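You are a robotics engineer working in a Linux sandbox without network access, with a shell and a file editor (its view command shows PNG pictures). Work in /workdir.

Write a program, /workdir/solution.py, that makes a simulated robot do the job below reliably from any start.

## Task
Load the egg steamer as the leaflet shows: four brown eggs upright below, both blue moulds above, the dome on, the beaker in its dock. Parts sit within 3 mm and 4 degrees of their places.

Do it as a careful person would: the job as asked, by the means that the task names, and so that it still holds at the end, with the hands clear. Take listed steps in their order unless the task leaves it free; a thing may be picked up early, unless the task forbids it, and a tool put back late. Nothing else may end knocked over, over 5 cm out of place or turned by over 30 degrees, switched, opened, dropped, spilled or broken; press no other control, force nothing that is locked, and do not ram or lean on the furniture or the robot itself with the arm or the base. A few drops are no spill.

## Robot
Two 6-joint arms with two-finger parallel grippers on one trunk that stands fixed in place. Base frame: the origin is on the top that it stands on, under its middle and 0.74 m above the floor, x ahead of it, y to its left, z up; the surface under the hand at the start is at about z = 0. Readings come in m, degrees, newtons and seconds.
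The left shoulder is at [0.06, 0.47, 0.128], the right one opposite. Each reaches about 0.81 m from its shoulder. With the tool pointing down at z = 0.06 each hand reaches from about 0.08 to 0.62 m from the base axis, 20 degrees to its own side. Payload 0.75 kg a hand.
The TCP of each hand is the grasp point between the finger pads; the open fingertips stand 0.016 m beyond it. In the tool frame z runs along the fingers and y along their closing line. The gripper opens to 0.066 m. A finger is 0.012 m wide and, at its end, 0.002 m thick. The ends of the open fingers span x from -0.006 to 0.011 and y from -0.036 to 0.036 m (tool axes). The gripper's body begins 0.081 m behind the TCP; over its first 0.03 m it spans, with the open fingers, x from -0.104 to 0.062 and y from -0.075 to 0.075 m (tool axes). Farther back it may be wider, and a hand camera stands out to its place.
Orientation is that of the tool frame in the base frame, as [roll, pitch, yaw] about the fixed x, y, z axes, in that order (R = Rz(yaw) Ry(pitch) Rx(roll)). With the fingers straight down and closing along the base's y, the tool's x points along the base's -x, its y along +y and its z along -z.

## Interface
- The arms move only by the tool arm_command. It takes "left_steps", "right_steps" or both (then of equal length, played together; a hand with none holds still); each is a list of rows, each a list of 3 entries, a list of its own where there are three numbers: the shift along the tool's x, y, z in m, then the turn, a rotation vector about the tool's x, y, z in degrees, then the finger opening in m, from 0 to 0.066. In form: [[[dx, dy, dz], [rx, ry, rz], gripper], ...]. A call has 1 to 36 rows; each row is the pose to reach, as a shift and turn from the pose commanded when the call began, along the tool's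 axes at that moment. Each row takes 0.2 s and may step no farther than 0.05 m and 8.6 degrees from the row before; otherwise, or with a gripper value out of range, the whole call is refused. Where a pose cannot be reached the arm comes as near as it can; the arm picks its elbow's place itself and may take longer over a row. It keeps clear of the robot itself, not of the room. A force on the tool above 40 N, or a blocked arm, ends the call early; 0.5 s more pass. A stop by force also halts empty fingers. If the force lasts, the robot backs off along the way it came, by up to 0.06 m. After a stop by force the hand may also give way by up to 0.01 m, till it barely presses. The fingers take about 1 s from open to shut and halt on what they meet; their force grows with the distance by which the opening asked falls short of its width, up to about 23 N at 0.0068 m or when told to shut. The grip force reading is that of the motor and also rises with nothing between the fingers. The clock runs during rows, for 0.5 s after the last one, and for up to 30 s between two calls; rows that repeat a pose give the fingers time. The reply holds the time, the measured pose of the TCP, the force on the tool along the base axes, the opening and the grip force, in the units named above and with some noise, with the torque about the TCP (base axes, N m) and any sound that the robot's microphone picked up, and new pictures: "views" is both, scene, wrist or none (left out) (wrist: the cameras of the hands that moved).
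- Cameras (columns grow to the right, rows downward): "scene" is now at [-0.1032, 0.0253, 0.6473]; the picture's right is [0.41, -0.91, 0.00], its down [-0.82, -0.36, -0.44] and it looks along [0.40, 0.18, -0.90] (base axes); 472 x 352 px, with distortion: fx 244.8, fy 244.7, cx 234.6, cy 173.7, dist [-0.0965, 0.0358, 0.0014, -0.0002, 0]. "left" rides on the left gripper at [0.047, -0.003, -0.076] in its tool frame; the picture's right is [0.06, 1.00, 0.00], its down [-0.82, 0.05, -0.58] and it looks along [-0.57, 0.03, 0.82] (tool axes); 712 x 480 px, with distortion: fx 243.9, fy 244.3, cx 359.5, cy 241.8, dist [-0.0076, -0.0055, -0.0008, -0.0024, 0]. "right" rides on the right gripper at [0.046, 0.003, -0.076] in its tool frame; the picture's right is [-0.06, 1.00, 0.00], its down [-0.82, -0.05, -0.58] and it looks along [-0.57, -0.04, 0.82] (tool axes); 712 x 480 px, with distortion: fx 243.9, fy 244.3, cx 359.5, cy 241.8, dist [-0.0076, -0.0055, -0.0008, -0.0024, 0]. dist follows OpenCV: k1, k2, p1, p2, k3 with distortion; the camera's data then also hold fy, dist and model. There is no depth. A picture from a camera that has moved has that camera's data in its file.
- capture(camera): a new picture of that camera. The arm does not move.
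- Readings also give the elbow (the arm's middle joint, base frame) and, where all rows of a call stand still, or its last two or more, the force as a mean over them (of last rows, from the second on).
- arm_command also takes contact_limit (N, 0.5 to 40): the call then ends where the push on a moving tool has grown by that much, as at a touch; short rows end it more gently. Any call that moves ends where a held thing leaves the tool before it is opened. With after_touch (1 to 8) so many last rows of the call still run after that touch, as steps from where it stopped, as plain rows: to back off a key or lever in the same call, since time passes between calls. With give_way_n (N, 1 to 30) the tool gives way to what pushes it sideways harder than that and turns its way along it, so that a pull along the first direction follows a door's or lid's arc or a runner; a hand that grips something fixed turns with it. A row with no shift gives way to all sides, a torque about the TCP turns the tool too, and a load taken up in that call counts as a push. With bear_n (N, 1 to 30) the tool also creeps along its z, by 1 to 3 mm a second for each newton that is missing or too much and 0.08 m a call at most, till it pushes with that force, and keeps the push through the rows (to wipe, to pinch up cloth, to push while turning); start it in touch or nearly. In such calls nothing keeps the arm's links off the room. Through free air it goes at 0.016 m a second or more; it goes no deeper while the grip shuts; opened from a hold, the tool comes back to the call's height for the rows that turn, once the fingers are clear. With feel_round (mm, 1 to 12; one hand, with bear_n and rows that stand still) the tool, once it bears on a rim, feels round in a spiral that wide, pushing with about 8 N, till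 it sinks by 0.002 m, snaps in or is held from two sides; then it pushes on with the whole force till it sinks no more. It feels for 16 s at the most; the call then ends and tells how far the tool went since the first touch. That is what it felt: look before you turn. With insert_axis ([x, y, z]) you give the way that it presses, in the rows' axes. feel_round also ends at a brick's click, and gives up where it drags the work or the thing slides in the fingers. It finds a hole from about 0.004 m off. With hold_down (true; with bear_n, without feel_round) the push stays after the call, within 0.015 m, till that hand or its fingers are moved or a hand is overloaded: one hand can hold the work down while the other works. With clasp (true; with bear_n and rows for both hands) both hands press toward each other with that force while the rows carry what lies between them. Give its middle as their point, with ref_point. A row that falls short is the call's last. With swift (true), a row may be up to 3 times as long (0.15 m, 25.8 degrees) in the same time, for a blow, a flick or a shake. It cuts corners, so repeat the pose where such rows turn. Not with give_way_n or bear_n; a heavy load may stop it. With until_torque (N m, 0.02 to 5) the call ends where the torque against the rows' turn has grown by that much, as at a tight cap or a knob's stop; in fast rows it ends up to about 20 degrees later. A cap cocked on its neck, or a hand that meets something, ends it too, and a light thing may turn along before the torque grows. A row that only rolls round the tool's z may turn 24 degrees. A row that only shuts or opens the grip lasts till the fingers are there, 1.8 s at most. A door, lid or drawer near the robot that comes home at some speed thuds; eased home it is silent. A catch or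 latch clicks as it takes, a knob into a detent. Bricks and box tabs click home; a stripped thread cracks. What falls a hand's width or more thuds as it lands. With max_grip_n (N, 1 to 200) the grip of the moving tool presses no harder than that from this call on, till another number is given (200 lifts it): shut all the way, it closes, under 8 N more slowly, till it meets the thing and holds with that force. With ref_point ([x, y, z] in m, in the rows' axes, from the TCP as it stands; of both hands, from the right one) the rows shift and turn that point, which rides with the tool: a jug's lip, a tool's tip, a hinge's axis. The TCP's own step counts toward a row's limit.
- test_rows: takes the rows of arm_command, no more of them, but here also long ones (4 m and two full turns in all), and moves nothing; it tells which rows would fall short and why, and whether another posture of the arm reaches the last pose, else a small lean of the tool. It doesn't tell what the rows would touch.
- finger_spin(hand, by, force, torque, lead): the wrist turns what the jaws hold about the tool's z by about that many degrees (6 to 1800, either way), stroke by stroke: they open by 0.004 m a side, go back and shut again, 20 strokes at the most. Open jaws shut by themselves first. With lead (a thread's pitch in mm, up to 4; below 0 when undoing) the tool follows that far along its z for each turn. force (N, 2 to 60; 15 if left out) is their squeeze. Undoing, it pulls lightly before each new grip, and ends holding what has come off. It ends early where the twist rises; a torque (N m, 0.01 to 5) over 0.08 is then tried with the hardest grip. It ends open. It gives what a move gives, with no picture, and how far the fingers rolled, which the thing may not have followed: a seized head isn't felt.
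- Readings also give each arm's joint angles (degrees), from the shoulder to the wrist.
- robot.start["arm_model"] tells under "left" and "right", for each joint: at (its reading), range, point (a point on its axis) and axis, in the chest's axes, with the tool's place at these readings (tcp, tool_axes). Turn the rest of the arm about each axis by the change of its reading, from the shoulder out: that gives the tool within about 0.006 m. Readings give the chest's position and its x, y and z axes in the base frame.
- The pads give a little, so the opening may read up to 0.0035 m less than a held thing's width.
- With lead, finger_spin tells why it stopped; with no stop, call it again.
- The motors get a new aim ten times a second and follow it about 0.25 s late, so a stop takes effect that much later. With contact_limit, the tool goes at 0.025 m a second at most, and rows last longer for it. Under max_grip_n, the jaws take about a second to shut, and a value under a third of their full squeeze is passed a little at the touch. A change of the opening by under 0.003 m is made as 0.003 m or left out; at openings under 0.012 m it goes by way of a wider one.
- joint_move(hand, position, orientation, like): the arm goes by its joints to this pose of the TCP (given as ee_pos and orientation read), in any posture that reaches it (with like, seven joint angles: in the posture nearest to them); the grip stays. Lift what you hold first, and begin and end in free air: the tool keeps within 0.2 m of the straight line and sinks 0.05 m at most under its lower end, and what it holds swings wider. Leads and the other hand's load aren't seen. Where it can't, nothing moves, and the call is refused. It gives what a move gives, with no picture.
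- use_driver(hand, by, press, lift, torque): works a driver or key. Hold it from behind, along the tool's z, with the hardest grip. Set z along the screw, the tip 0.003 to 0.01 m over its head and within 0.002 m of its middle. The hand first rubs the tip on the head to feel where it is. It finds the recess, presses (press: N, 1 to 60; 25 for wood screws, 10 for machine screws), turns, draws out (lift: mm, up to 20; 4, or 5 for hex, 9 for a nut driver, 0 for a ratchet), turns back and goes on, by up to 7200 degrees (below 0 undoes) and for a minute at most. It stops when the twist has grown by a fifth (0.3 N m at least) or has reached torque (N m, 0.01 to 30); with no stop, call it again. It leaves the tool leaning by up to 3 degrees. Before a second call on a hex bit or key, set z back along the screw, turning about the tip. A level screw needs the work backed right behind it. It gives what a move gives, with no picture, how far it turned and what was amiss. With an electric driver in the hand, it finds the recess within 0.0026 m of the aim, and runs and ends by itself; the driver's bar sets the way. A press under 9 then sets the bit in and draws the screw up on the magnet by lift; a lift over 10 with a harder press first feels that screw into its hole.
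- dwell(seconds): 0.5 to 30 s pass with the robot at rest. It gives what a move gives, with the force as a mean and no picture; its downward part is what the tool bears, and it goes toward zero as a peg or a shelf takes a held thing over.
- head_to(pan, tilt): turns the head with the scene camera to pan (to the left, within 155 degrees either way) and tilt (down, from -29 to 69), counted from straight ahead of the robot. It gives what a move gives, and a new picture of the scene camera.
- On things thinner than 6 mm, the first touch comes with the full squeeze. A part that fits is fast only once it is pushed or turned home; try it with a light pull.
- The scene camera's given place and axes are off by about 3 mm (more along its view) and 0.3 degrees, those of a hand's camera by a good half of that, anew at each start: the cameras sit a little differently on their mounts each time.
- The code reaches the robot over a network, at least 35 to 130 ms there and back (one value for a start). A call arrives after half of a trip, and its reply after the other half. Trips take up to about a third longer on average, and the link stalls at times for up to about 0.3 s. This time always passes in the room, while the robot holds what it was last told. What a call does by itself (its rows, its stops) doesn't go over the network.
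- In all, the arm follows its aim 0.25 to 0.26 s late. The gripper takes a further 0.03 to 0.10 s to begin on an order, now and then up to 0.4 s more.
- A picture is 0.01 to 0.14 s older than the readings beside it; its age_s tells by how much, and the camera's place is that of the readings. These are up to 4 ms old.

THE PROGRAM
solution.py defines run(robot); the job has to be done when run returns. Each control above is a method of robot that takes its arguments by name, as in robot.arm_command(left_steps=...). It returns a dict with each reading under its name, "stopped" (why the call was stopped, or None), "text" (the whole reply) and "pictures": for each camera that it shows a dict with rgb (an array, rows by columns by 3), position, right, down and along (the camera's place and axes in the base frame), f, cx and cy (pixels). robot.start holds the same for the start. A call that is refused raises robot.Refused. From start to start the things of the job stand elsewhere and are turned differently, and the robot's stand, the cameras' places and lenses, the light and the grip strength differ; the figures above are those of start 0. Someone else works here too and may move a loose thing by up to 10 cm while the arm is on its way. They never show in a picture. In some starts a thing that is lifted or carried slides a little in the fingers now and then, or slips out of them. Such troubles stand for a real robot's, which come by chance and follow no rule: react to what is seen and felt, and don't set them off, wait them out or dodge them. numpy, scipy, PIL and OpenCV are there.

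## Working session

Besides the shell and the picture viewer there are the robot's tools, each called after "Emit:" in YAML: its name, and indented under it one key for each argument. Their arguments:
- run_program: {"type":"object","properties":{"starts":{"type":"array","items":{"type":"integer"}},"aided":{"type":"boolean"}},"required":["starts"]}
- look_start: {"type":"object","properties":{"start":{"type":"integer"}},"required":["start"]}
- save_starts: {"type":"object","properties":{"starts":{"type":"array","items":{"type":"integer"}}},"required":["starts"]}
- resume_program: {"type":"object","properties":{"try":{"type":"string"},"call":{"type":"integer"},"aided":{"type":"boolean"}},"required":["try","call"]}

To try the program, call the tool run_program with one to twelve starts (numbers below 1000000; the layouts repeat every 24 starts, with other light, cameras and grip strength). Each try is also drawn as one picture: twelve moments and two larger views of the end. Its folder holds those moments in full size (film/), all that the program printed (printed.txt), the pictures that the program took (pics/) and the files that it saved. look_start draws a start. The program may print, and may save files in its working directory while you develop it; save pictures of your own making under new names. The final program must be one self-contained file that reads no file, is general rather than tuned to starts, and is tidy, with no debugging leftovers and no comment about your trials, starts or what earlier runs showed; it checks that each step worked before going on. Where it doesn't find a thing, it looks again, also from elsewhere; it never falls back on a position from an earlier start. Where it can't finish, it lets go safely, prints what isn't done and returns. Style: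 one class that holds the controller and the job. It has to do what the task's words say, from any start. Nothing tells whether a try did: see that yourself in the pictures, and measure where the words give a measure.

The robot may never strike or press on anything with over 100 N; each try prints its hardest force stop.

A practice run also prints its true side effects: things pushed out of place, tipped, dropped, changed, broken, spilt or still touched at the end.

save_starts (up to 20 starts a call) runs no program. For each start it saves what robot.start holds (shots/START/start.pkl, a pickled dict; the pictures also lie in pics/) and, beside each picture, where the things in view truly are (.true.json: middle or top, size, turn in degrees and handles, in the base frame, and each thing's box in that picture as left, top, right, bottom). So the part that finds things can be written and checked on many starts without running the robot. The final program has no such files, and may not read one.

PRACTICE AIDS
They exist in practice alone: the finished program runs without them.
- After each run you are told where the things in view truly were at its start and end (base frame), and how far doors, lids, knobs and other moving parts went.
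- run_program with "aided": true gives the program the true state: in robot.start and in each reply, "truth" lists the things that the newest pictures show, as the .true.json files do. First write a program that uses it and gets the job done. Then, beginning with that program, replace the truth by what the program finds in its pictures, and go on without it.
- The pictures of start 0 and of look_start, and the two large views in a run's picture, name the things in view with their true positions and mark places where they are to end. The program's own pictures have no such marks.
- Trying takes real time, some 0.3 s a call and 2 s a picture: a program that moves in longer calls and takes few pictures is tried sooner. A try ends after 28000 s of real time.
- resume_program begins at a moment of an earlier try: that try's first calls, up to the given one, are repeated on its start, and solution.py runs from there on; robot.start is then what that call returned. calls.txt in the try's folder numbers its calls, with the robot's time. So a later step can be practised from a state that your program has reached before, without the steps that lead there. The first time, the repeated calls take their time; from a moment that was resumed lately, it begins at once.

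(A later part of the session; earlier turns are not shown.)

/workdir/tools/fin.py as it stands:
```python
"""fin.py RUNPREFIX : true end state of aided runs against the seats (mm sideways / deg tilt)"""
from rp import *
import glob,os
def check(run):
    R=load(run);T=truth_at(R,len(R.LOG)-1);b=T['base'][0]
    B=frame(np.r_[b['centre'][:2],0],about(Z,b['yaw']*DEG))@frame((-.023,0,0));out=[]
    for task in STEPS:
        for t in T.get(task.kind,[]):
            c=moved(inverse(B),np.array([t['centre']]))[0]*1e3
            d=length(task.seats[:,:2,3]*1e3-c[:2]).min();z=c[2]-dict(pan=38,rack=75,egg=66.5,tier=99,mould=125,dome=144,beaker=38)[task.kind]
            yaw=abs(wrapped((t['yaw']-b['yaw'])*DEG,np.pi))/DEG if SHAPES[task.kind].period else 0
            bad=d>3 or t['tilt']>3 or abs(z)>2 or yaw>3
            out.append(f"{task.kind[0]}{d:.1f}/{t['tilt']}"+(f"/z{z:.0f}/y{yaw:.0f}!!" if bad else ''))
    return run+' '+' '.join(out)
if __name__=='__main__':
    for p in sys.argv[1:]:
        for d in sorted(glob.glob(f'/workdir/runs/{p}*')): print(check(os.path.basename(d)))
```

```bash
cd /workdir; ls; ls runs | tail -8; python tools/fin.py 038; wc -l dev/src/*
```

```text
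dev
pics
runs
shots
solution.py
start0
tools
v
037_start65
037_start66
037_start67
038_start64
038_start65
038_start68
038_start69
038_start70
038_start64 p272.8/0/z-28/y31!! r1.0/0 e0.6/1 e0.0/0 e0.9/1 e1.1/0 t241.9/0/z-54/y3!! m229.2/0/z-110/y0!! m129.9/0/z-110/y0!! d359.3/0/z-110/y15!! b242.9/0/z-8/y0!!
038_start65 p221.9/0/z-28/y14!! r1.1/0 e1.0/0 e1.8/0 e1.2/1 e1.5/0 t260.2/0/z-54/y9!! m265.7/0/z-110/y0!! m279.0/0/z-110/y0!! d358.5/0/z-110/y87!! b126.1/0/z-8/y0!!
038_start68 p216.9/0/z-28/y0!! r2.0/0 e2.1/3 e1.9/0 e1.2/1 e1.5/2 t268.0/0/z-54/y4!! m200.7/0/z-110/y0!! m224.9/0/z-110/y0!! d361.7/0/z-110/y89!! b190.0/0/z-8/y0!!
038_start69 p203.1/0/z-28/y9!! r0.3/0 e0.8/0 e0.6/0 e0.4/0 e0.9/2 t236.1/0/z-54/y10!! m146.6/0/z-110/y0!! m128.5/0/z-110/y0!! d376.9/0/z-110/y88!! b238.5/0/z-8/y0!!
038_start70 p214.1/0/z-28/y89!! r1.2/0 e0.6/3 e1.2/1 e0.7/1 e71.6/107/z-44/y0!! t243.3/0/z-54/y86!! m279.0/0/z-110/y0!! m205.2/0/z-110/y0!! d367.4/0/z-110/y74!! b301.8/0/z-8/y0!!
   214 dev/src/p1_geometry.py
   256 dev/src/p2_shapes.py
   270 dev/src/p3_vision.py
   767 dev/src/p4_job.py
   445 dev/src/p5_job.py
  1952 total
```

```bash
cd /workdir; cat dev/src/p5_job.py
```

```text
    # ------------------------------------------------------------------------ choosing

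    def grasps(self, kind, pitches):
        """Tool poses in a part's frame from which it can be held, by pitch and by yaw."""
        hold = GRIPS[kind]
        if kind == "pan":
            walls = [frame(about(Z, side * np.pi / 2) @ (0, (PAN[1 - side % 2] * MM - hold.width / 2), hold.point[Z]))
                     @ pointing(side * np.pi / 2 + flip) for side in range(4) for flip in (0, np.pi)]
            return np.array([walls]) @ frame((0, 0, -hold.depth))
        yaws = np.arange(0, 360, 15) * DEG
        return frame(hold.point) @ pointing(yaws, pitches[:, None]) @ frame((0, 0, -hold.depth))

    def host_of(self, task):
        for thing in self.of_kind(task.host):
            return thing
        raise RuntimeError(f"the {task.host} isn't found")

    def free_seats(self, task, thing):
        """The poses of a step's seats that no other part is in, by their numbers."""
        others = [middle_of(other) for other in self.of_kind(task.kind) if other is not thing and not other.holder]
        return {index: pose for index, pose in enumerate(self.host_of(task).pose @ task.seats)
                if all(length((pose @ thing.model.middle)[:3, 3] - other) > 0.03 for other in others)}

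    def goals(self, task, thing, start):
        """Where a part taken from this pose may be let go: over which seat, how far above it and at what slant."""
        slants = task.slants[task.slants < lean(start) - 20 * DEG]
        ends = [(drop, 0.0) for drop in task.drops] + [(min(slant / DEG, 55) * 0.09 * MM, slant) for slant in slants]
        return [goal_at(pose, index, *end) for index, pose in self.free_seats(task, thing).items() for end in ends]

    def best_grasp(self, arm, thing, start, goals):
        """The easiest way for this hand to take a thing from a pose to one of the goals: its effort, grasp and opening.

        Where there is little room the fingers are opened less, and a lying egg may be taken by its ends.
        """
        hold = GRIPS[thing.kind]
        pitches, styles = hold.pitches, [(hold.opening, 0), (hold.narrow, 0)]
        if lean(start) > TOPPLED:
            pitches, styles = np.r_[pitches, TOPPLED_PITCHES], styles + [(WIDE_OPEN, np.pi / 2)] * (thing.kind == "egg")
        turns = spin(np.array([0, np.pi] if thing.model.period else [0]))[:, None, None]
        for rank, (opening, roll) in enumerate(styles):
            grasps = self.grasps(thing.kind, pitches) @ spin(roll)
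            picks = start @ grasps
            total = self.effort(arm, picks, opening, [thing]) + np.where(abs(picks[..., Z, Y]) < 0.33, rank * NARROW_EFFORT, np.inf)
            useful = np.isfinite(total).any(1)
            if goals and useful.any():
                placing = np.min([self.effort(arm, goal.pose @ turns @ self.grasps(thing.kind, (pitches - np.sign(pitches) * goal.slant)[useful])
                                              @ spin(roll), hold.opening if goal.slant else hold.release, [thing]) + goal.effort
                                  for goal in goals], (0, 1))
                total[useful] += placing if thing.model.period else placing.min(1, keepdims=True)
            if np.isfinite(total).any():
                break
        best = np.unravel_index(total.argmin(), total.shape)
        return Record(effort=total[best] + (not arm.calibrated), grasp=grasps[best], opening=opening, arm=arm, thing=thing, goals=goals)

    def direct_way(self, task, thing, start):
        return easiest(self.best_grasp(arm, thing, start, self.goals(task, thing, start)) for arm in self.arms)

    def relay_spots(self, task, thing, arm):
        """The few spots within this arm's reach from which a thing is most easily taken on to its seat."""
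        spots = [spot for spot in self.bare_spots(thing) if length(spot[:3, 3] - arm.links.shoulder) < REACH + 0.03]
        spots.sort(key=lambda spot: max(length(spot[:3, 3] - other.links.shoulder) for other in self.arms))
        goals = [goal_at(spot) for spot in spots[:6]]
        for goal in goals:
            goal.effort = self.direct_way(task, thing, goal.pose).effort + RELAY_EFFORT / 2
        return sorted((goal for goal in goals if np.isfinite(goal.effort)), key=lambda goal: goal.effort)

    def relays(self, task, thing, arm):
        """Ways for this hand to bring a thing to a better spot. One that has toppled may be laid there as it is."""
        way = self.best_grasp(arm, thing, thing.pose, [])
        if np.isinf(way.effort):
            return []
        way.effort += LYING_EFFORT if lean(thing.pose) > TOPPLED else np.inf
        return [way] + [self.best_grasp(arm, thing, thing.pose, [spot]) for spot in self.relay_spots(task, thing, arm)[:3]]

    def choose(self, task):
        """Which part to take next, with which hand and how: straight to its seat, or to a spot from which that can be done.

        Parts that sit badly or have toppled come first, while there is the most room for them.
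        """
        loose = [thing for thing in self.of_kind(task.kind) if thing.seat is None]
        if not loose:
            raise RuntimeError(f"no {task.kind} is found")
        for group in filter(None, ([thing for thing in loose if not on_table(thing.pose)], loose)):
            ways = [self.direct_way(task, thing, thing.pose) for thing in group]
            if easiest(ways).effort > RELAY_EFFORT:
                ways += [way for thing in group for arm in self.arms for way in self.relays(task, thing, arm)]
            if np.isfinite(easiest(ways).effort):
                return easiest(ways)
        raise RuntimeError(f"there is no way to bring the {task.kind} to its place")

    def best_placing(self, arm, goal, any_turn=False):
        """The easiest way to bring the held thing to a goal: its effort, and the tool's pose."""
        thing, hold = arm.held, GRIPS[arm.held.kind]
        turns = spin(np.array([0, np.pi]) if thing.model.period and not any_turn else np.arange(0, 360, 7.5) * DEG)
        tools = goal.pose @ turns @ inverse(slanted(thing, goal.slant))
        efforts = self.effort(arm, tools, hold.opening if goal.slant else hold.release) + goal.effort
        return Record(effort=efforts.min(), goal=goal, tool=tools[efforts.argmin()])

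    def vantage(self, arm, thing, near):
        """A pose about the one given from which the hand's camera sees the thing well, if there is one."""
        view = self.blank_view(arm)
        steps = (-0.16, -0.1, -0.05, 0, 0.05, 0.1, 0.16)
        shifts = grid(steps, steps, (0.005, 0.03, 0.06, 0.1)[not is_delicate(arm.held):])
        poses = frame(shifts) @ near
        able = self.reachable(arm, poses)
        able[able] = self.clearance(arm, poses[able], arm.opening, cargo=True) > 0.015
        others = [other for other in self.things if other is not thing and not other.lost
                  and (other is arm.held or length(self.place_of(other)[:2, 3] - thing.pose[:2, 3]) < 0.15)]
        best = -np.inf, None
        costs = 12 * length(shifts[able]) + 8 * self.fall_risk(arm, poses[able])
        for cost, pose in sorted(zip(costs, poses[able]), key=lambda entry: entry[0])[:70]:
            blockers = [(inverse(pose @ other.pose if other is arm.held else other.pose) @ thing.pose, other.model.blocks)
                        for other in others]
            relative = inverse(pose @ arm.mount) @ thing.pose
            points, ways, _ = visible_edges(view, thing.model, relative, blockers)
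            if len(points) >= 30:
                slopes = edge_normals(view, relative, points, ways)[2] * np.repeat([MM, DEG], 3)
                off_centre = 1 - unit(moved(relative, points).mean(0))[Z]
                score = np.linalg.slogdet(slopes.T @ slopes + np.eye(6))[1] - cost - 16 * off_centre - 2 * self.whim()
                best = max(best, (score, pose), key=lambda entry: entry[0])
        return best[1]

    def side_look(self, arm, thing):
        """The tool's pose swung a quarter turn round a thing, to the side where that is easier."""
        pivot = frame(middle_of(thing))
        poses = pivot @ spin(np.array([-90, 90]) * DEG) @ inverse(pivot) @ self.tool_pose(arm)
        costs = abs(joints_for(arm.links, poses)[:, 5]) + 3 * ~self.reachable(arm, poses)
        return raised(poses[costs.argmin()], -0.04)

    def blank_view(self, arm):
        """What a hand's camera would have in sight, for choosing where to look from."""
        view = view_of(self.robot.start["pictures"][arm.name])
        mask_bodies(view, [moved(inverse(arm.mount), points) for points in hand_bodies(arm.opening or arm.gap)[:2]], 12)
        return view

    # ------------------------------------------------------------------------ taking and putting

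    def inspect(self, arm, thing, near):
        """Go where the hand's camera sees a thing well, and measure it; failing such a place, use the scene camera."""
        vantage = self.vantage(arm, thing, near)
        if vantage is None:
            seen = self.measure(self.look(), thing)
        else:
            self.travel(arm, vantage)
            seen = self.study(arm, thing, strict=True)[0]
        self.confirm(thing, seen)

    def confirm(self, thing, seen):
        if seen is False:
            thing.misses.append(thing.pose[:3, 3])
            self.lose(thing)
            raise RuntimeError(f"the {thing.kind} isn't where it was")

    def calibrate(self, arm):
        """See a large thing near by from three sides, which tells the errors of the arm's readings."""
        marks = [thing for thing in self.things if thing.kind in ("base", "holder") and not thing.lost]
        if marks:
            mark = min(marks, key=lambda thing: length(thing.pose[:3, 3] - arm.links.shoulder) - 0.15 * (thing.kind == "base"))
            for yaw, pitch in ((0, 0), (-70, -15), (50, -15)):
                offset = mark.pose[:3, 3] - arm.links.shoulder
                top = max(other.pose[Z, 3] + other.model.height for other in [mark] + self.riders(mark))
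                spot = mark.pose[:3, 3] - unit(offset * [1, 1, 0]) * max(length(offset) - 0.45, 0) + (0, 0, max(top, 0.06) + 0.01)
                self.inspect(arm, mark, frame(spot) @ pointing(np.arctan2(offset[Y], offset[X]) + yaw * DEG, pitch * DEG))
        arm.calibrated = True

    def holds(self, arm, thing):
        width = GRIPS[thing.kind].width
        play, widest = max(1.6 * MM, 0.2 * width), thing.model.height if thing.kind == "egg" else width
        return arm.opening == 0 and width - play < arm.gap < widest + play

    def approach(self, way):
        """Look at a thing from close by, choose the grasp anew, and look again from just above it."""
        arm, thing = way.arm, way.thing
        arm.opening, arm.squeeze = way.opening, FULL_GRIP
        self.inspect(arm, thing, raised(thing.pose @ way.grasp, 0.015))
        way = self.best_grasp(arm, thing, thing.pose, way.goals)
        if np.isinf(way.effort):
            raise RuntimeError(f"the {thing.kind} can't be taken as planned")
        arm.opening, planned = way.opening, thing.pose @ way.grasp
        self.travel(arm, self.feasible(arm, raised(planned, 0.04)[None])[0])
        self.confirm(thing, self.study(arm, thing, strict=True)[0])
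        change = twist_of(inverse(planned) @ thing.pose @ way.grasp)
        if length(change[:3]) > 6 * MM or length(change[3:]) > 8 * DEG:
            raise RuntimeError(f"the {thing.kind} has moved")
        return way.grasp

    def take(self, way):
        arm, thing, hold = way.arm, way.thing, GRIPS[way.thing.kind]
        grasp = self.approach(way)
        for _ in range(3):
            self.settle(arm, thing.pose @ grasp, 1.2 * MM)
            self.measure(self.look(arm), thing)
            if abs((inverse(self.tool_pose(arm)) @ thing.pose @ grasp)[Y, 3]) < (0.6 if hold.tipping else 1.5) * MM:
                break
        self.set_fingers(arm, 0, hold.force)
        if not self.holds(arm, thing):
            raise RuntimeError(f"the fingers shut to {arm.gap:.4f} m on the {thing.kind}")
        pose = inverse(self.tool_pose(arm)) @ thing.pose
        if on_table(thing.pose):
            tip = hold.tipping * (pose @ grasp)[Y, 3] / hold.point[Z]
            pose = pose @ pose_of(np.r_[0, 0, 0, tip * np.cross(pose[Y, :3], (0, 0, 1))])
        pose[Y, 3] -= (pose @ grasp)[Y, 3]
        arm.held, thing.holder, thing.taken_from = thing, arm, thing.pose
        thing.doubtful = thing.fresh = False
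        sway = hold.sway if on_table(thing.taken_from) else 3.0
        self.assume(thing, pose, in_grip(thing, pose, (1.1, 0.3, 0.7, max(sway, 0.8), sway, 1.5)))
        self.rise(arm, 0.03)
        self.check_hold(arm)

    def check_hold(self, arm, host=None):
        """See how the held thing sits in the fingers. Tells whether its host, if given, seems to be in place."""
        thing = arm.held
        self.doubt[thing.slot, thing.slot] += in_grip(thing, thing.pose, np.r_[0.3, 0.1, 0.3, np.full(3, 0.4 * GRIPS[thing.kind].sway)])
        *there, held = self.study(arm, *filter(None, [host, thing]))
        if held is False or not self.holds(arm, thing):
            thing.doubtful = True
            raise RuntimeError(f"the {thing.kind} isn't in the fingers as it was")
        return there != [False]

    def let_go(self, arm, drop=0.0):
        thing = arm.held
        self.set_fingers(arm, max(GRIPS[thing.kind].release, arm.gap + 6 * MM, LEAST_OPEN))
        pose = raised(self.place_of(thing), -drop)
        thing.holder = arm.held = None
        self.assume(thing, pose, about_middle(thing, pose, spread(2, 2, 1.5, 4) + spread(3, 15, 3, 20) * min(lean(pose), 1) ** 2))
        self.rise(arm, 0.045)
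        arm.opening = WIDE_OPEN

    def misfit(self, thing, seat):
        """How far a thing is from sitting at this pose: sideways, in height, and in tilt and turn.

        Its height is the least sure in a picture, and it can't well be too low, so that counts for less.
        """
        pose = inverse(seat) @ self.place_of(thing)
        shift = (pose @ thing.model.middle - thing.model.middle)[:3, 3]
        turn = wrapped(heading(pose), thing.model.period) if thing.model.period else 0.0
        return np.array([length(shift[:2]), max(shift[Z], -0.4 * shift[Z]), lean(pose), abs(turn)])

    def limits_of(self, thing):
        """The misfit that is allowed. It grows a little each time that the part had to be taken again."""
        return GRIPS[thing.kind].limits * (1 + 0.1 * thing.misfits)

    def lead_in(self, arm, entry):
        """Bring the held part to the pose where it enters its seat, if there is room to do that corner first.

        The corner farthest from the shoulder dips in and slides up to the walls; then the part is levelled.
        """
        way = unit(np.sign(moved(inverse(entry), arm.links.shoulder[None])[0]) * [-1, -1, 0])
        pivot = frame(way * arm.held.model.radius)
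        stages = (-SLIDE, 3 * MM, DIP_TILT), (-SLIDE, -DIP, DIP_TILT), (SLIDE, -DIP, DIP_TILT), (SLIDE, -DIP, 0)
        twists = [np.r_[shift * way + (0, 0, height), tilt * np.cross((0, 0, 1), way)] for shift, height, tilt in stages]
        tools = entry @ pivot @ pose_of(twists) @ inverse(arm.held.pose @ pivot)
        roomy = np.isfinite(self.effort(arm, tools, arm.gap, rise=0)).all()
        if roomy:
            self.settle(arm, tools[0], 1.0 * MM, arm.held.pose)
            self.follow(arm, tools[1:], 0.002, free=False)
        return roomy

    def insert(self, arm, task, placing):
        """Lower the held part into its seat.

        If it catches on the rim and leans, it is slid toward its low side; if it rests level there, it is lifted
        and tried a little aside.
        """
        thing, host, hold, goal = arm.held, self.host_of(task), GRIPS[task.kind], placing.goal

        def seat():
            pose = host.pose @ task.seats[goal.seat]
            turn = heading(inverse(pose) @ placing.tool @ slanted(thing, goal.slant))
            return pose @ spin(turn - wrapped(turn, thing.model.period) if thing.model.period else turn)

        def tool_at(height, aside=(0, 0)):
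            return frame((*aside, height)) @ seat() @ inverse(slanted(thing, goal.slant))

        for _ in range(2):
            self.inspect(arm, host, tool_at(task.entry))
            self.travel(arm, tool_at(task.entry + 0.015))
            if self.check_hold(arm, host):
                break
        for aside in ASIDE:
            snug = thing.model.period and not goal.drop
            if not (snug and self.lead_in(arm, frame((*aside, task.entry)) @ seat())):
                self.settle(arm, tool_at(task.entry + 3 * MM, aside), 1.0 * MM, thing.pose)
            for slides_left in (2, 1, 0):
                short = self.touch_down(arm, tool_at(goal.drop - hold.press, aside))
                self.check_hold(arm, host)
                misfit = self.misfit(thing, raised(seat(), goal.drop and goal.drop - hold.press))
                if goal.slant or short < hold.press + 2.5 * MM and (misfit < self.limits_of(thing))[1:].all():
                    return
                low_side = (self.place_of(thing) - seat())[:2, Z]
                if not slides_left or thing.model.nod or length(low_side) < 1.5 * DEG:
                    break
                self.glide(arm, frame((*SLIDE * unit(low_side), -MM)) @ self.tool_pose(arm), 0.002, free=False)
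                self.check_hold(arm, host)
                aside = np.clip((self.place_of(thing) - seat())[:2, 3], -2.5 * MM, 2.5 * MM)
            self.glide(arm, tool_at(task.entry + 0.012))
            self.check_hold(arm, host)
        thing.doubtful = True
        raise RuntimeError(f"the {thing.kind} doesn't go in")

    def put_in(self, arm, task, placing):
        thing = arm.held
        self.insert(arm, task, placing)
        self.let_go(arm, 0.0 if placing.goal.slant else placing.goal.drop)
        if not self.sits_well(arm, task, thing, self.tool_pose(arm) @ frame((0, 0, 0.03))) and not placing.goal.slant:
            thing.misfits += 1
            raise RuntimeError(f"the {thing.kind} doesn't sit well")

    def sits_well(self, arm, task, thing, near):
        """Look whether a part sits in one of its seats, and note that. An egg's lean only shows from two sides."""
        self.inspect(arm, thing, near)
        if thing.model.nod:
            self.inspect(arm, thing, self.side_look(arm, thing))
        for index, pose in self.free_seats(task, thing).items():
            if (self.misfit(thing, pose) < self.limits_of(thing)).all():
                thing.seat, thing.on_base = index, inverse(self.base.pose) @ thing.pose
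        return thing.seat is not None

    def set_down(self, arm, spots):
        """Stand the held thing on the table at the first of the spots that will do, or else lay it there on its side."""
        thing = arm.held
        goals = [goal_at(spot) for spot in spots] + [lying_at(thing, spot) for spot in spots if is_delicate(thing)]
        placings = [self.best_placing(arm, goal, thing.doubtful) for goal in goals]
        placing = min(placings, key=lambda placing: max(placing.effort, RELAY_EFFORT), default=None)
        if placing is None or np.isinf(placing.effort):
            raise RuntimeError(f"there is no room to set the {thing.kind} down")
        self.travel(arm, raised(placing.tool, 0.025))
        spot = placing.tool @ thing.pose
        self.study(arm, thing)
        self.settle(arm, raised(spot @ inverse(thing.pose), 0.02 if thing.doubtful else 0.005), 1.5 * MM)
        self.touch_down(arm, raised(spot @ inverse(thing.pose), -0.02 if thing.doubtful else -GRIPS[thing.kind].press))
        self.let_go(arm)
        self.find_at(thing, spot)

    def spots_near(self, arm):
        """Where the held thing could go: back where it came from, or to a bare spot, the nearest first."""
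        thing = arm.held
        spots = sorted(self.bare_spots(thing), key=lambda spot: length(spot[:3, 3] - self.tool_pose(arm)[:3, 3]))
        return [thing.taken_from] * on_table(thing.taken_from) + spots

    def deliver(self, arm, task):
        """Put the held part in, or else where it can be taken better.

        A picture hardly shows an egg's lean, so one that didn't stand is first stood on the table, where it rights itself.
        """
        thing = arm.held
        placing = easiest(self.best_placing(arm, goal) for goal in self.goals(task, thing, thing.taken_from))
        unsure = thing.model.nod and not on_table(thing.taken_from)
        relays = [goal.pose for goal in self.relay_spots(task, thing, arm)] if unsure or np.isinf(placing.effort) else []
        if thing.doubtful or np.isinf(placing.effort) or any(self.best_placing(arm, goal_at(spot)).effort < RELAY_EFFORT for spot in relays):
            self.set_down(arm, relays + self.spots_near(arm))
        else:
            self.put_in(arm, task, placing)

    # ------------------------------------------------------------------------ the job

    def steps_left(self):
        return [task for task in STEPS
                if sum(thing.kind == task.kind and thing.seat is not None for thing in self.things) < len(task.seats)]

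    def make_ready(self, arm):
        for other in self.arms:
            if other is not arm:
                self.park(other)
        if not arm.calibrated:
            self.calibrate(arm)

    def work_on(self, task):
        """Bring one part of a step nearer to its seat."""
        self.look_round(("base", task.kind))
        for thing in self.of_kind(task.kind):
            if thing.fresh and (self.tries > 1 or not on_table(thing.pose)):
                near = raised(frame(middle_of(thing)), thing.model.height / 2) @ pointing(0)
                arm = min(self.arms, key=lambda arm: length(near[:3, 3] - arm.links.shoulder) + 0.1 * (not arm.calibrated))
                self.make_ready(arm)
                if self.sits_well(arm, task, thing, near):
                    return
        if not any(arm.held for arm in self.arms):
            way = self.choose(task)
            self.make_ready(way.arm)
            self.take(way)
        self.deliver(next(arm for arm in self.arms if arm.held), task)

    def back_off(self):
        """After a trouble: note what has left the fingers, open empty hands, and lift low hands clear.

        After some troubles in a row, empty hands are parked and all things are sought afresh.
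        """
        for arm in self.arms:
            thing = arm.held
            if thing and not self.holds(arm, thing):
                thing.pose, thing.lost = self.place_of(thing), True
                thing.holder = arm.held = None
            if not arm.held and arm.opening == 0:
                self.set_fingers(arm, arm.gap + 0.014)
            tool = self.tool_pose(arm)
            if tool[Z, 3] < arm.rest[Z, 3] and self.clearance(arm, tool[None], arm.gap, cargo=True)[0] < 0.02:
                self.rise(arm, 0.045)
        if self.tries % 4 == 3:
            for arm in self.arms:
                if not arm.held:
                    self.attempt(self.park, arm)
            for thing in self.things:
                if not thing.holder:
                    self.lose(thing)

    def attempt(self, action, *arguments):
        try:
            action(*arguments)
            return True
        except (RuntimeError, ValueError, self.robot.Refused) as trouble:
            print(f"Trouble: {trouble}")
            return False

    def clear_view(self):
        for arm in reversed(self.arms):
            if self.tool_pose(arm)[Z, 3] < arm.rest[Z, 3] - 0.01:
                self.rise(arm, arm.rest[Z, 3] - self.tool_pose(arm)[Z, 3])
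            self.park(arm)

    def finish(self, arm):
        if arm.held:
            self.set_down(arm, self.spots_near(arm))
        self.park(arm)

    def run(self):
        self.attempt(self.clear_view)
        seated = rounds = 0
        while self.steps_left() and rounds < ROUNDS and not self.broken:
            rounds += 1
            if not self.attempt(self.work_on, self.steps_left()[0]):
                self.tries += 1
                self.attempt(self.back_off)
            if sum(thing.seat is not None for thing in self.things) > seated:
                seated, rounds, self.tries = seated + 1, 0, 0
        for arm in self.arms:
            self.attempt(self.finish, arm)
        if self.broken:
            print("A part fell and broke.")
        left = [task.kind for task in self.steps_left()]
        print(f"Not done: {', '.join(left)}." if left else "The steamer is loaded.")


def run(robot):
    SteamerLoader(robot).run()
```

```bash
cd /workdir; cat dev/src/p4_job.py | head -400
```

```text
# ---------------------------------------------------------------------------- the job's figures

# Errors of an arm: joint offsets, sag for each N m, the camera's mount; then their deviations.
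OFFSET, SAG, MOUNT, ARM_ERRORS = slice(0, 6), slice(6, 12), slice(12, 18), 18
ARM_DOUBT = np.r_[np.array([1.2, 1.2, 1.2, 2, 2, 2, 0.01, 0.1, 0.15, 0.6, 0.6, 0.6]) * DEG,
                  np.full(3, 1.3 * MM), np.full(3, 0.2 * DEG)]
SCENE = slice(2 * ARM_ERRORS, 2 * ARM_ERRORS + 6)
SCENE_DOUBT = np.r_[3 * MM, 3 * MM, 5 * MM, np.full(3, 0.35 * DEG)]

# How far the joints' aims lead their readings: for each N m of weight, for friction, and for friction with each N m.
LAG = np.array([[0, 0.1, 0.1, 0.3, 0.3, 0.3], [0.16, 0.28, 0.18, 0.17, 0.19, 0.13], [0, 0.04, 0.04, 0.04, 0.04, 0]]) * DEG
LAG_DOUBT = np.r_[np.zeros(6), 0.35 * LAG.ravel()]

ROW_SHIFT, GENTLE_SHIFT, ROW_TURN = 0.035, 0.022, 7 * DEG
WIDE_OPEN, LEAST_OPEN, FULL_GRIP = 0.066, 0.0122, 200
GOOD_MATCH, POOR_MATCH = 0.6, 0.4
LANDMARKS = ("base", "rack", "tier", "holder")
ROUNDS = 18
RELAY_EFFORT, LYING_EFFORT, NARROW_EFFORT, REGRASP_EFFORT, DROP_EFFORT = 4.5, 12.0, 2.0, 1.8, 0.05 / MM
# A thing that leans more than this has toppled. It may also be taken at these angles to its axis.
TOPPLED, TOPPLED_PITCHES = 30 * DEG, np.outer((1, -1), np.arange(40, 101, 10)).ravel() * DEG
TOUCH, TOUCH_FORCE = 2.2 * MM, 3.0
WALL_GAP, SAFE_FALL = 0.018, 0.048
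SLIDE, DIP, DIP_TILT = 3.5 * MM, 4 * MM, 5 * DEG
ASIDE = np.array([(0, 0), (0, 0), (1, 1), (-1, -1), (1, -1), (-1, 1)]) * 1.2 * MM

# What is looked for, in this order: how many there are, and the least score that counts as a find.
SOUGHT = {"leaflet": (1, 0.25), "base": (1, 0.33), "holder": (1, 0.25), "rack": (1, 0.27), "dome": (1, 0.42),
          "tier": (1, 0.3), "pan": (1, 0.36), "egg": (4, 0.33), "mould": (2, 0.35), "beaker": (1, 0.2)}


def on_table(pose):
    return bool(pose[Z, 3] < 5 * MM)


def is_delicate(thing):
    """Whether there is a thing, and one that may topple or break in a fall."""
    return bool(thing and thing.model.toppled)


def middle_of(thing):
    return (thing.pose @ thing.model.middle)[:3, 3]


def about_middle(thing, pose, covariance):
    """The doubt of a thing at this pose, from one given along the base's axes at its middle."""
    return seen_from(inverse(frame((pose @ thing.model.middle)[:3, 3])) @ pose, covariance)


def in_grip(thing, pose, deviations):
    """The doubt of a held thing at this pose, from deviations along and about the tool's axes at the pads."""
    pads = frame((0, 0, GRIPS[thing.kind].depth))
    return seen_from(inverse(pads) @ pose, np.diag((np.repeat([MM, DEG], 3) * deviations) ** 2))


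def slanted(thing, angle):
    """A held thing's pose, swung about its middle toward the line of the fingers."""
    pivot, axis = frame(middle_of(thing)), unit(np.cross(thing.pose[:3, Z], (0, 0, -1)))
    return pivot @ pose_of(np.r_[0, 0, 0, angle * axis]) @ inverse(pivot) @ thing.pose


def goal_at(pose, seat=None, drop=0.0, slant=0.0):
    """Where a part is let go. Each new grasp takes about 50 degrees off a slant."""
    effort = DROP_EFFORT * drop + slant + REGRASP_EFFORT * np.ceil(slant / (50 * DEG))
    return Record(pose=raised(pose, drop), seat=seat, drop=drop, slant=slant, effort=effort)


def lying_at(thing, spot):
    """The goal at which a thing lies on its side at this spot."""
    lying = thing.model.toppled[0]
    return Record(pose=raised(spot, (lying @ thing.model.middle - thing.model.middle)[Z, 3]), slant=lean(lying), effort=0.0)


def easiest(ways):
    return min(ways, key=lambda way: way.effort)


def grip(height, depth, width, slack, force, pitches, tilt=1.5, press=2.5, sway=2.0, tipping=0.0):
    """How a part is held: at what height, how far beyond the TCP, its width there, the slack of the open fingers,
    the squeeze (N) and the hand's pitches; how far it may lean in its seat, how far it is pressed beyond it,
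    how far it tends to sway in the fingers, and what share of their push tips it on the table."""
    opening, narrow = np.clip((width + slack / np.array([1, 2.2])) * MM, LEAST_OPEN, WIDE_OPEN).tolist()
    return Record(point=np.array([0, 0, height * MM]), depth=depth * MM, width=width * MM, force=force, press=press * MM,
                  opening=opening, narrow=narrow, release=(width + slack / 3) * MM, pitches=np.array(pitches) * DEG, sway=sway, tipping=tipping,
                  limits=np.array([3.2 * MM, 2.8 * MM, tilt * DEG, 3.5 * DEG]))


GRIPS = {
    "pan": grip(15, 11.5, 2.7, 10, FULL_GRIP, (0,), tilt=2.5),
    "rack": grip(43, 5, 16, 20, FULL_GRIP, (0, 10, 20, 30, -10, -20)),
    "egg": grip(30, 9, 43, 19, 13, (0, 12, 24, 36, -12, -24), tilt=3.3, press=1, sway=0.5, tipping=0.7),
    "tier": grip(78, 4, 13, 20, FULL_GRIP, (0, 10, 20, 30, 40, -10)),
    "mould": grip(27, 6, 48, 17, 6, (0, 12, 24, 36, -12, -24), tilt=2.8),
    "dome": grip(59, 7, 28, 20, FULL_GRIP, (0, 10, 20, 30, -10, -20)),
    "beaker": grip(54, 9, 35.5, 20, 8, (0, 10, 20, 30, 40, 50, -10, -20, -30, -40), tilt=4),
}


def step(kind, host, places, height, entry, drops=(0,), slants=()):
    """A part goes to one of these places on its host, which guides it from the entry's height on.

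    Where the hand has no room to follow it all the way down, it slides the last bit, one of the drops, by itself.
    A part that has toppled may first be rested there at one of the slants, and then be taken anew.
    """
    return Record(kind=kind, host=host, seats=frame([(x * MM, y * MM, height * MM) for x, y in places]),
                  entry=entry * MM, drops=np.array(drops) * MM, slants=np.array(slants) * DEG)


STEPS = [step("pan", "base", [(0, 0)], 28.3, 22, drops=[15]), step("rack", "base", [(0, 0)], 50.4, 10),
         step("egg", "rack", RACK_HOLES, -12.3, 8, slants=[30, 45, 60, 75]), step("tier", "base", [(0, 0)], 54.4, 7),
         step("mould", "tier", TIER_RINGS, 55.8, 5, slants=[30]), step("dome", "tier", [(0, 0)], 55.8, 7),
         step("beaker", "base", [DOCK], 8, 20, drops=[0, 6, 12])]


# ---------------------------------------------------------------------------- controller and job

class SteamerLoader:
    """A step that goes wrong raises RuntimeError; the job then looks round and tries it afresh."""

    def __init__(self, robot):
        self.robot = robot
        self.errors = np.zeros(SCENE.stop)
        self.doubt = np.diag(np.r_[ARM_DOUBT, ARM_DOUBT, SCENE_DOUBT] ** 2)
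        self.things = []
        self.overview, self.broken = None, False
        self.tries, self.random = 0, np.random.default_rng(0)
        self.arms = [self.new_arm(name, index) for index, name in enumerate(("left", "right"))]
        self.note(robot.start)
        for arm in self.arms:
            self.forget_aim(arm)
            arm.mount = inverse(arm.read_pose) @ camera_as_read(robot.start["pictures"][arm.name])
        for kind, (count, _) in SOUGHT.items():
            for _ in range(count):
                self.add_thing(kind)
        self.base = next(thing for thing in self.things if thing.kind == "base")
        self.table_edge = self.arms[0].links.shoulder[Y] + TURRET[0, 2]

    def new_arm(self, name, index):
        links = links_of(self.robot.start["arm_model"][name], np.array(self.robot.start["chest position"]))
        return Record(name=name, links=links, slot=slice(index * ARM_ERRORS, (index + 1) * ARM_ERRORS), joints=None,
                      held=None, calibrated=False, opening=WIDE_OPEN, squeeze=FULL_GRIP, lag=LAG, lag_doubt=np.diag(LAG_DOUBT ** 2),
                      rest=frame(links.shoulder * [0, 1, 0] + (0.25, 0, 0.27)) @ pointing(0))

    # ------------------------------------------------------------------------ what is known

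    def note(self, reply):
        """Take in the readings of a reply. The farther a joint turns, the less its old offset holds."""
        for arm in self.arms:
            if arm.name + "_ee_pos" in reply:
                rotation = Rotation.from_euler("xyz", reply[arm.name + "_orientation"], degrees=True).as_matrix()
                arm.read_pose = frame(reply[arm.name + "_ee_pos"], rotation)
                arm.gap, arm.force = reply[arm.name + "_finger_gap"], reply[arm.name + "_force"]
                joints = joints_for(arm.links, arm.read_pose)
                if arm.joints is not None:
                    index = np.arange(6) + arm.slot.start
                    self.doubt[index, index] += (0.1 * DEG) ** 2 * abs(joints - arm.joints)
                arm.joints = joints
            if is_delicate(arm.held) and "crash" in str(reply.get("heard")):
                self.broken = True
        return reply

    def load(self, arm):
        return arm.held.model.mass if arm.held else 0.0

    def tool_pose(self, arm, joints=None, errors=None):
        """Where the tool truly is at these readings."""
        joints = arm.joints if joints is None else joints
        errors = (self.errors if errors is None else errors)[..., arm.slot]
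        torques = weight_torques(arm.links, joints, self.load(arm))
        return chain(arm.links, joints + errors[..., OFFSET] + errors[..., SAG] * torques).tool

    def readings_for(self, arm, poses):
        """The joint readings at which the tool truly has these poses."""
        aims = poses
        for _ in range(3):
            aims = aims @ inverse(self.tool_pose(arm, joints_for(arm.links, aims))) @ poses
        return joints_for(arm.links, aims)

    def camera_pose(self, view, errors=None):
        errors = self.errors if errors is None else errors
        if view.arm is None:
            return view.as_read @ pose_of(errors[..., SCENE])
        return self.tool_pose(view.arm, view.joints, errors) @ view.arm.mount @ pose_of(errors[..., view.arm.slot][..., MOUNT])

    def place_of(self, thing, errors=None):
        return self.tool_pose(thing.holder, errors=errors) @ thing.pose if thing.holder else thing.pose

    def of_kind(self, kind):
        return [thing for thing in self.things if thing.kind == kind and not thing.lost]

    def add_thing(self, kind):
        slot = slice(len(self.doubt), len(self.doubt) + 6)
        self.doubt = np.pad(self.doubt, (0, 6))
        self.things.append(Record(kind=kind, model=SHAPES[kind], slot=slot, pose=frame((9, 9, 0)), holder=None, seat=None,
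                                  lost=True, fresh=True, votes=0, doubtful=False, sought=False, misfits=0, misses=[]))

    def riders(self, thing):
        """The parts that go along when this thing is moved."""
        return [other for other in self.things if thing is self.base and other.seat is not None]

    def lose(self, thing):
        """A seated part counts as lost together with the base, and is found again with it."""
        thing = thing if thing.seat is None else self.base
        for other in [thing] + self.riders(thing):
            other.lost, other.sought = True, False

    def assume(self, thing, pose, doubt):
        """Forget what was known of a thing's pose and begin again from this one."""
        thing.pose, thing.lost = pose, False
        self.doubt[thing.slot] = self.doubt[:, thing.slot] = 0
        self.doubt[thing.slot, thing.slot] = doubt

    def find_at(self, thing, pose):
        """Begin with a rough pose of a thing, which a close look has yet to confirm."""
        thing.pose, thing.fresh, thing.votes = pose, True, 0
        self.assume(thing, pose, self.slack_of(thing) / 2)
        for rider in self.riders(thing):
            self.assume(rider, pose @ rider.on_base, spread(5, 6, 1, 0.5))

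    # ------------------------------------------------------------------------ looking

    def look(self, arm=None):
        """A new view from a hand's camera or the scene camera, with the robot's own bodies masked."""
        name = arm.name if arm else "scene"
        picture = self.robot.capture(camera=name)["pictures"][name]
        view = view_of(picture)
        view.arm, view.as_read = arm, camera_as_read(picture)
        if arm:
            view.joints = arm.joints = joints_for(arm.links, view.as_read @ inverse(arm.mount))
        into_camera = inverse(self.camera_pose(view))
        for other in self.arms:
            bodies = [moved(self.tool_pose(other), points) for points in hand_bodies(other.gap)]
            if other is arm:
                bodies = bodies[:2]
            else:
                limbs = chain(other.links, other.joints)
                cube = grid((-0.03, 0.03), (-0.03, 0.03), (-0.03, 0.03))
                bodies += [np.vstack([limbs.elbow + cube, end + cube]) for end in (limbs.wrist, other.links.shoulder)]
            mask_bodies(view, [moved(into_camera, points) for points in bodies], 7 if arm else 2)
        return view

    def blockers(self, thing, pose, eye):
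        """The other things that may stand between an eye and a thing at this pose."""
        found = []
        for other in self.things:
            if other is not thing and not other.lost:
                place = self.place_of(other)
                sight, offset = eye - pose[:3, 3], place[:3, 3] - pose[:3, 3]
                aside = length(offset - np.clip(offset @ sight / (sight @ sight), 0, 1) * sight)
                if aside < thing.model.radius + other.model.radius + other.model.height:
                    found.append((inverse(place) @ pose, other.model.blocks))
        return found + [(inverse(other.pose) @ thing.pose, other.model.blocks) for other in self.riders(thing) if other.lost]

    def relation(self, view, thing):
        """A thing's pose in the camera's frame, and how it changes with all that the filter keeps."""
        errors = self.errors + NUDGE * np.vstack([np.zeros(len(self.errors)), np.eye(len(self.errors))])
        poses = inverse(self.camera_pose(view, errors)) @ self.place_of(thing, errors)
        slopes = np.zeros((6, len(self.doubt)))
        slopes[:, :len(self.errors)] = twist_of(inverse(poses[0]) @ poses[1:]).T / NUDGE
        slopes[:, thing.slot] = np.eye(6)
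        return poses[0], slopes

    def fit(self, view, thing, slack=0.0, hints=()):
        """Fit a thing to a view, allowing for the filter's doubt and this much more."""
        guess, slopes = self.relation(view, thing)
        camera, place = self.camera_pose(view), self.place_of(thing)
        doubt = slopes @ self.doubt @ slopes.T + fit_bias(view, thing.model, guess) + slack
        sway = np.sqrt(np.trace(doubt[:3, :3]) + np.trace(doubt[3:, 3:]) * thing.model.radius ** 2)
        wide = sway * view.focal[0] / length(guess[:3, 3]) > 2.5
        fit = best_fit(view, thing.model, guess, doubt, self.blockers(thing, place, camera[:3, 3]), wide, hints)
        if fit:
            fit.slack = slack
        return fit

    def absorb(self, view, thing, fit):
        """Update the filter with a fit."""
        self.doubt[thing.slot, thing.slot] += fit.slack
        noise = np.eye(len(fit.pulls)) + fit.slopes @ fit_bias(view, thing.model, fit.pose) @ fit.slopes.T
        errors, poses = self.errors, [other.pose for other in self.things]
        change = np.zeros(len(self.doubt))
        for _ in range(2):
            guess, slopes = self.relation(view, thing)
            slopes = fit.slopes @ slopes
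            surprise = fit.pulls - fit.slopes @ twist_of(inverse(fit.pose) @ guess) + slopes @ change
            gain = np.linalg.solve(slopes @ self.doubt @ slopes.T + noise, slopes @ self.doubt).T
            change = gain @ surprise
            self.errors = errors + change[:len(errors)]
            for other, pose in zip(self.things, poses):
                other.pose = pose @ pose_of(change[other.slot])
        kept = np.eye(len(self.doubt)) - gain @ slopes
        self.doubt = kept @ self.doubt @ kept.T + gain @ noise @ gain.T

    def measure(self, view, thing, slack=None, least=POOR_MATCH):
        """True if the thing shows where it was expected or within the slack, False if not, None if it is hidden."""
        fit = self.fit(view, thing)
        if fit is None or fit.count < 20:
            return None
        if slack is not None and (fit.match < GOOD_MATCH or fit.strain > 12):
            wider = self.fit(view, thing, slack)
            if (wider and wider.count >= (40 if thing.model.period else 20) and wider.strain < 18
                    and wider.match - fit.match > 0.08 + 0.008 * (wider.strain - fit.strain)):
                fit = wider
        if fit.match < least or fit.strain > 60:
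            return False
        if fit.strain > 0.25 * fit.count and not np.any(fit.slack):
            return None
        self.absorb(view, thing, fit)
        return True

    def settle_turn(self, view, thing):
        """From afar a thing's quarter turns look alike. Views from close by vote on them with the edges that match.

        Each turn is also fitted from where the best one was found. Only its dock tells the base's ends apart,
        so that needs a clearer vote.
        """
        pose, hints = thing.pose, []
        quarters = spin(np.arange(0, max(thing.model.period - DEG, DEG), np.pi / 2))
        votes = np.full(len(quarters), -np.inf)
        for index in 2 * list(range(len(quarters))):
            thing.pose = pose @ quarters[index]
            fit = self.fit(view, thing, self.slack_of(thing), [hint @ quarters[index] for hint in hints])
            vote = fit.count * (fit.match - POOR_MATCH) if fit else 0.0
            if fit and vote > votes.max():
                hints = [fit.pose @ inverse(quarters[index])]
            votes[index] = max(votes[index], vote)
        votes += thing.votes
        best = votes.argmax() if votes.max() > votes[0] + 4 else 0
        thing.pose, thing.votes = pose, np.roll(votes, -best)
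        thing.fresh = np.sum(votes > votes.max() - (40 if thing is self.base else 12)) > 1
        if best:
            self.assume(thing, pose @ quarters[best], self.slack_of(thing) / 2)

    def settle_stance(self, view, thing):
        """If a thing that can topple doesn't look as thought, see whether it stands or lies otherwise."""
        fit = self.fit(view, thing, self.slack_of(thing))
        if fit and fit.match < 0.7:
            options = self.stances(view, thing, self.footing(thing, middle_of(thing)), np.inf)
            match, pose = max(options, key=lambda option: option[0], default=(0, None))
            if match > fit.match + 0.12:
                self.assume(thing, pose, about_middle(thing, pose, spread(4, 8, 2, 4)))

    def slack_of(self, thing):
        """How a thing may have shifted since it was last seen: in the fingers, or on what it stands on."""
        if thing.holder:
            return in_grip(thing, thing.pose, (4, 1, 5, 3, 8, 3))
        if thing.seat is not None:
            return about_middle(thing, thing.pose, spread(3, 3, 0.3, 0.3))
        return about_middle(thing, thing.pose, spread(8, 8, 0.1, 0.1) if on_table(thing.pose) else spread(3, 5, 7, 7))

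    def study(self, arm, *subjects, strict=False):
        """Look with a hand's camera and measure the subjects and the large things near by. Tells how each subject did."""
        view = self.look(arm)
        eye = self.camera_pose(view)[:3, 3]
        for thing in self.things:
            if (thing.kind in LANDMARKS and not (thing.lost or thing.fresh) and length(self.place_of(thing)[:3, 3] - eye) < 0.35
                    and not any(thing is subject for subject in subjects)):
                self.measure(view, thing)
        for thing in subjects:
            if thing.fresh:
                self.settle_turn(view, thing)
            if thing.model.toppled and not thing.holder:
                self.settle_stance(view, thing)
        return [self.measure(view, thing, self.slack_of(thing), self.strict_match(thing) if strict else POOR_MATCH)
                for thing in subjects]

    def strict_match(self, thing):
        """The match that a strict look asks for: less where parts cover each other, and after each miss."""
        if thing.seat is not None or self.riders(thing):
            return POOR_MATCH
        return max(POOR_MATCH, GOOD_MATCH - 0.06 * (len(thing.misses) + bool(thing.model.period)))

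    def vacant(self, spots, thing, room=0.008):
        """Whether these spots on the table have so much room from all other things."""
        free = block_distances(MAST[:1], spots[:, None])[:, 0] > room - 0.008
        for other in self.things:
            if other is not thing and not other.lost and not other.holder:
                if (other.kind, thing.kind) != ("holder", "egg") or not thing.lost:
                    upright = frame(middle_of(other), about(Z, heading(other.pose)))
                    free &= block_distances(other.model.blocks, moved(inverse(upright), spots)[:, None]).min(-1) > room
        return free

    def footing(self, thing, spot):
        """Where an upright thing's foot is at this spot: on the table or, for an egg, in the holder or the rack."""
        for kind, reach, height in (("holder", HOLDER[X], 3), ("rack", TRAY[X], STEPS[2].seats[0, Z, 3] / MM)):
            for host in self.of_kind(kind) * (thing.kind == "egg"):
                if abs(moved(inverse(host.pose), spot[None])[0, :2]).max() < reach * MM:
                    return frame((*spot[:2], host.pose[Z, 3] + height * MM))
        return frame((*spot[:2], 0))

    def stances(self, view, thing, foot, enough):
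        """Fit a thing upright on this foot and, unless that matches well enough, lying there. Gives matches and poses."""
        camera, lifted = self.camera_pose(view), foot[Z, 3] > MM
        upright = spread(5, 11 if thing.model.period else 0.3, *((0.5, 0.3) if on_table(foot) else (3, 4)))
        guesses = [(foot, upright)] + [(raised(foot @ pose, 0.01 * lifted), spread(5, 15, 1 + 3 * lifted, 5))
                                       for pose in thing.model.toppled if lifted or lean(pose) > 2 * TOPPLED]
        for pose, doubt in guesses:
            fit = best_fit(view, thing.model, inverse(camera) @ pose, about_middle(thing, pose, doubt),
                           self.blockers(thing, pose, camera[:3, 3]), True)
            if fit and fit.count >= 20:
                yield fit.match if pose is foot else 0.9 * fit.match - 0.008 * max(fit.strain - 12, 0), camera @ fit.pose
```

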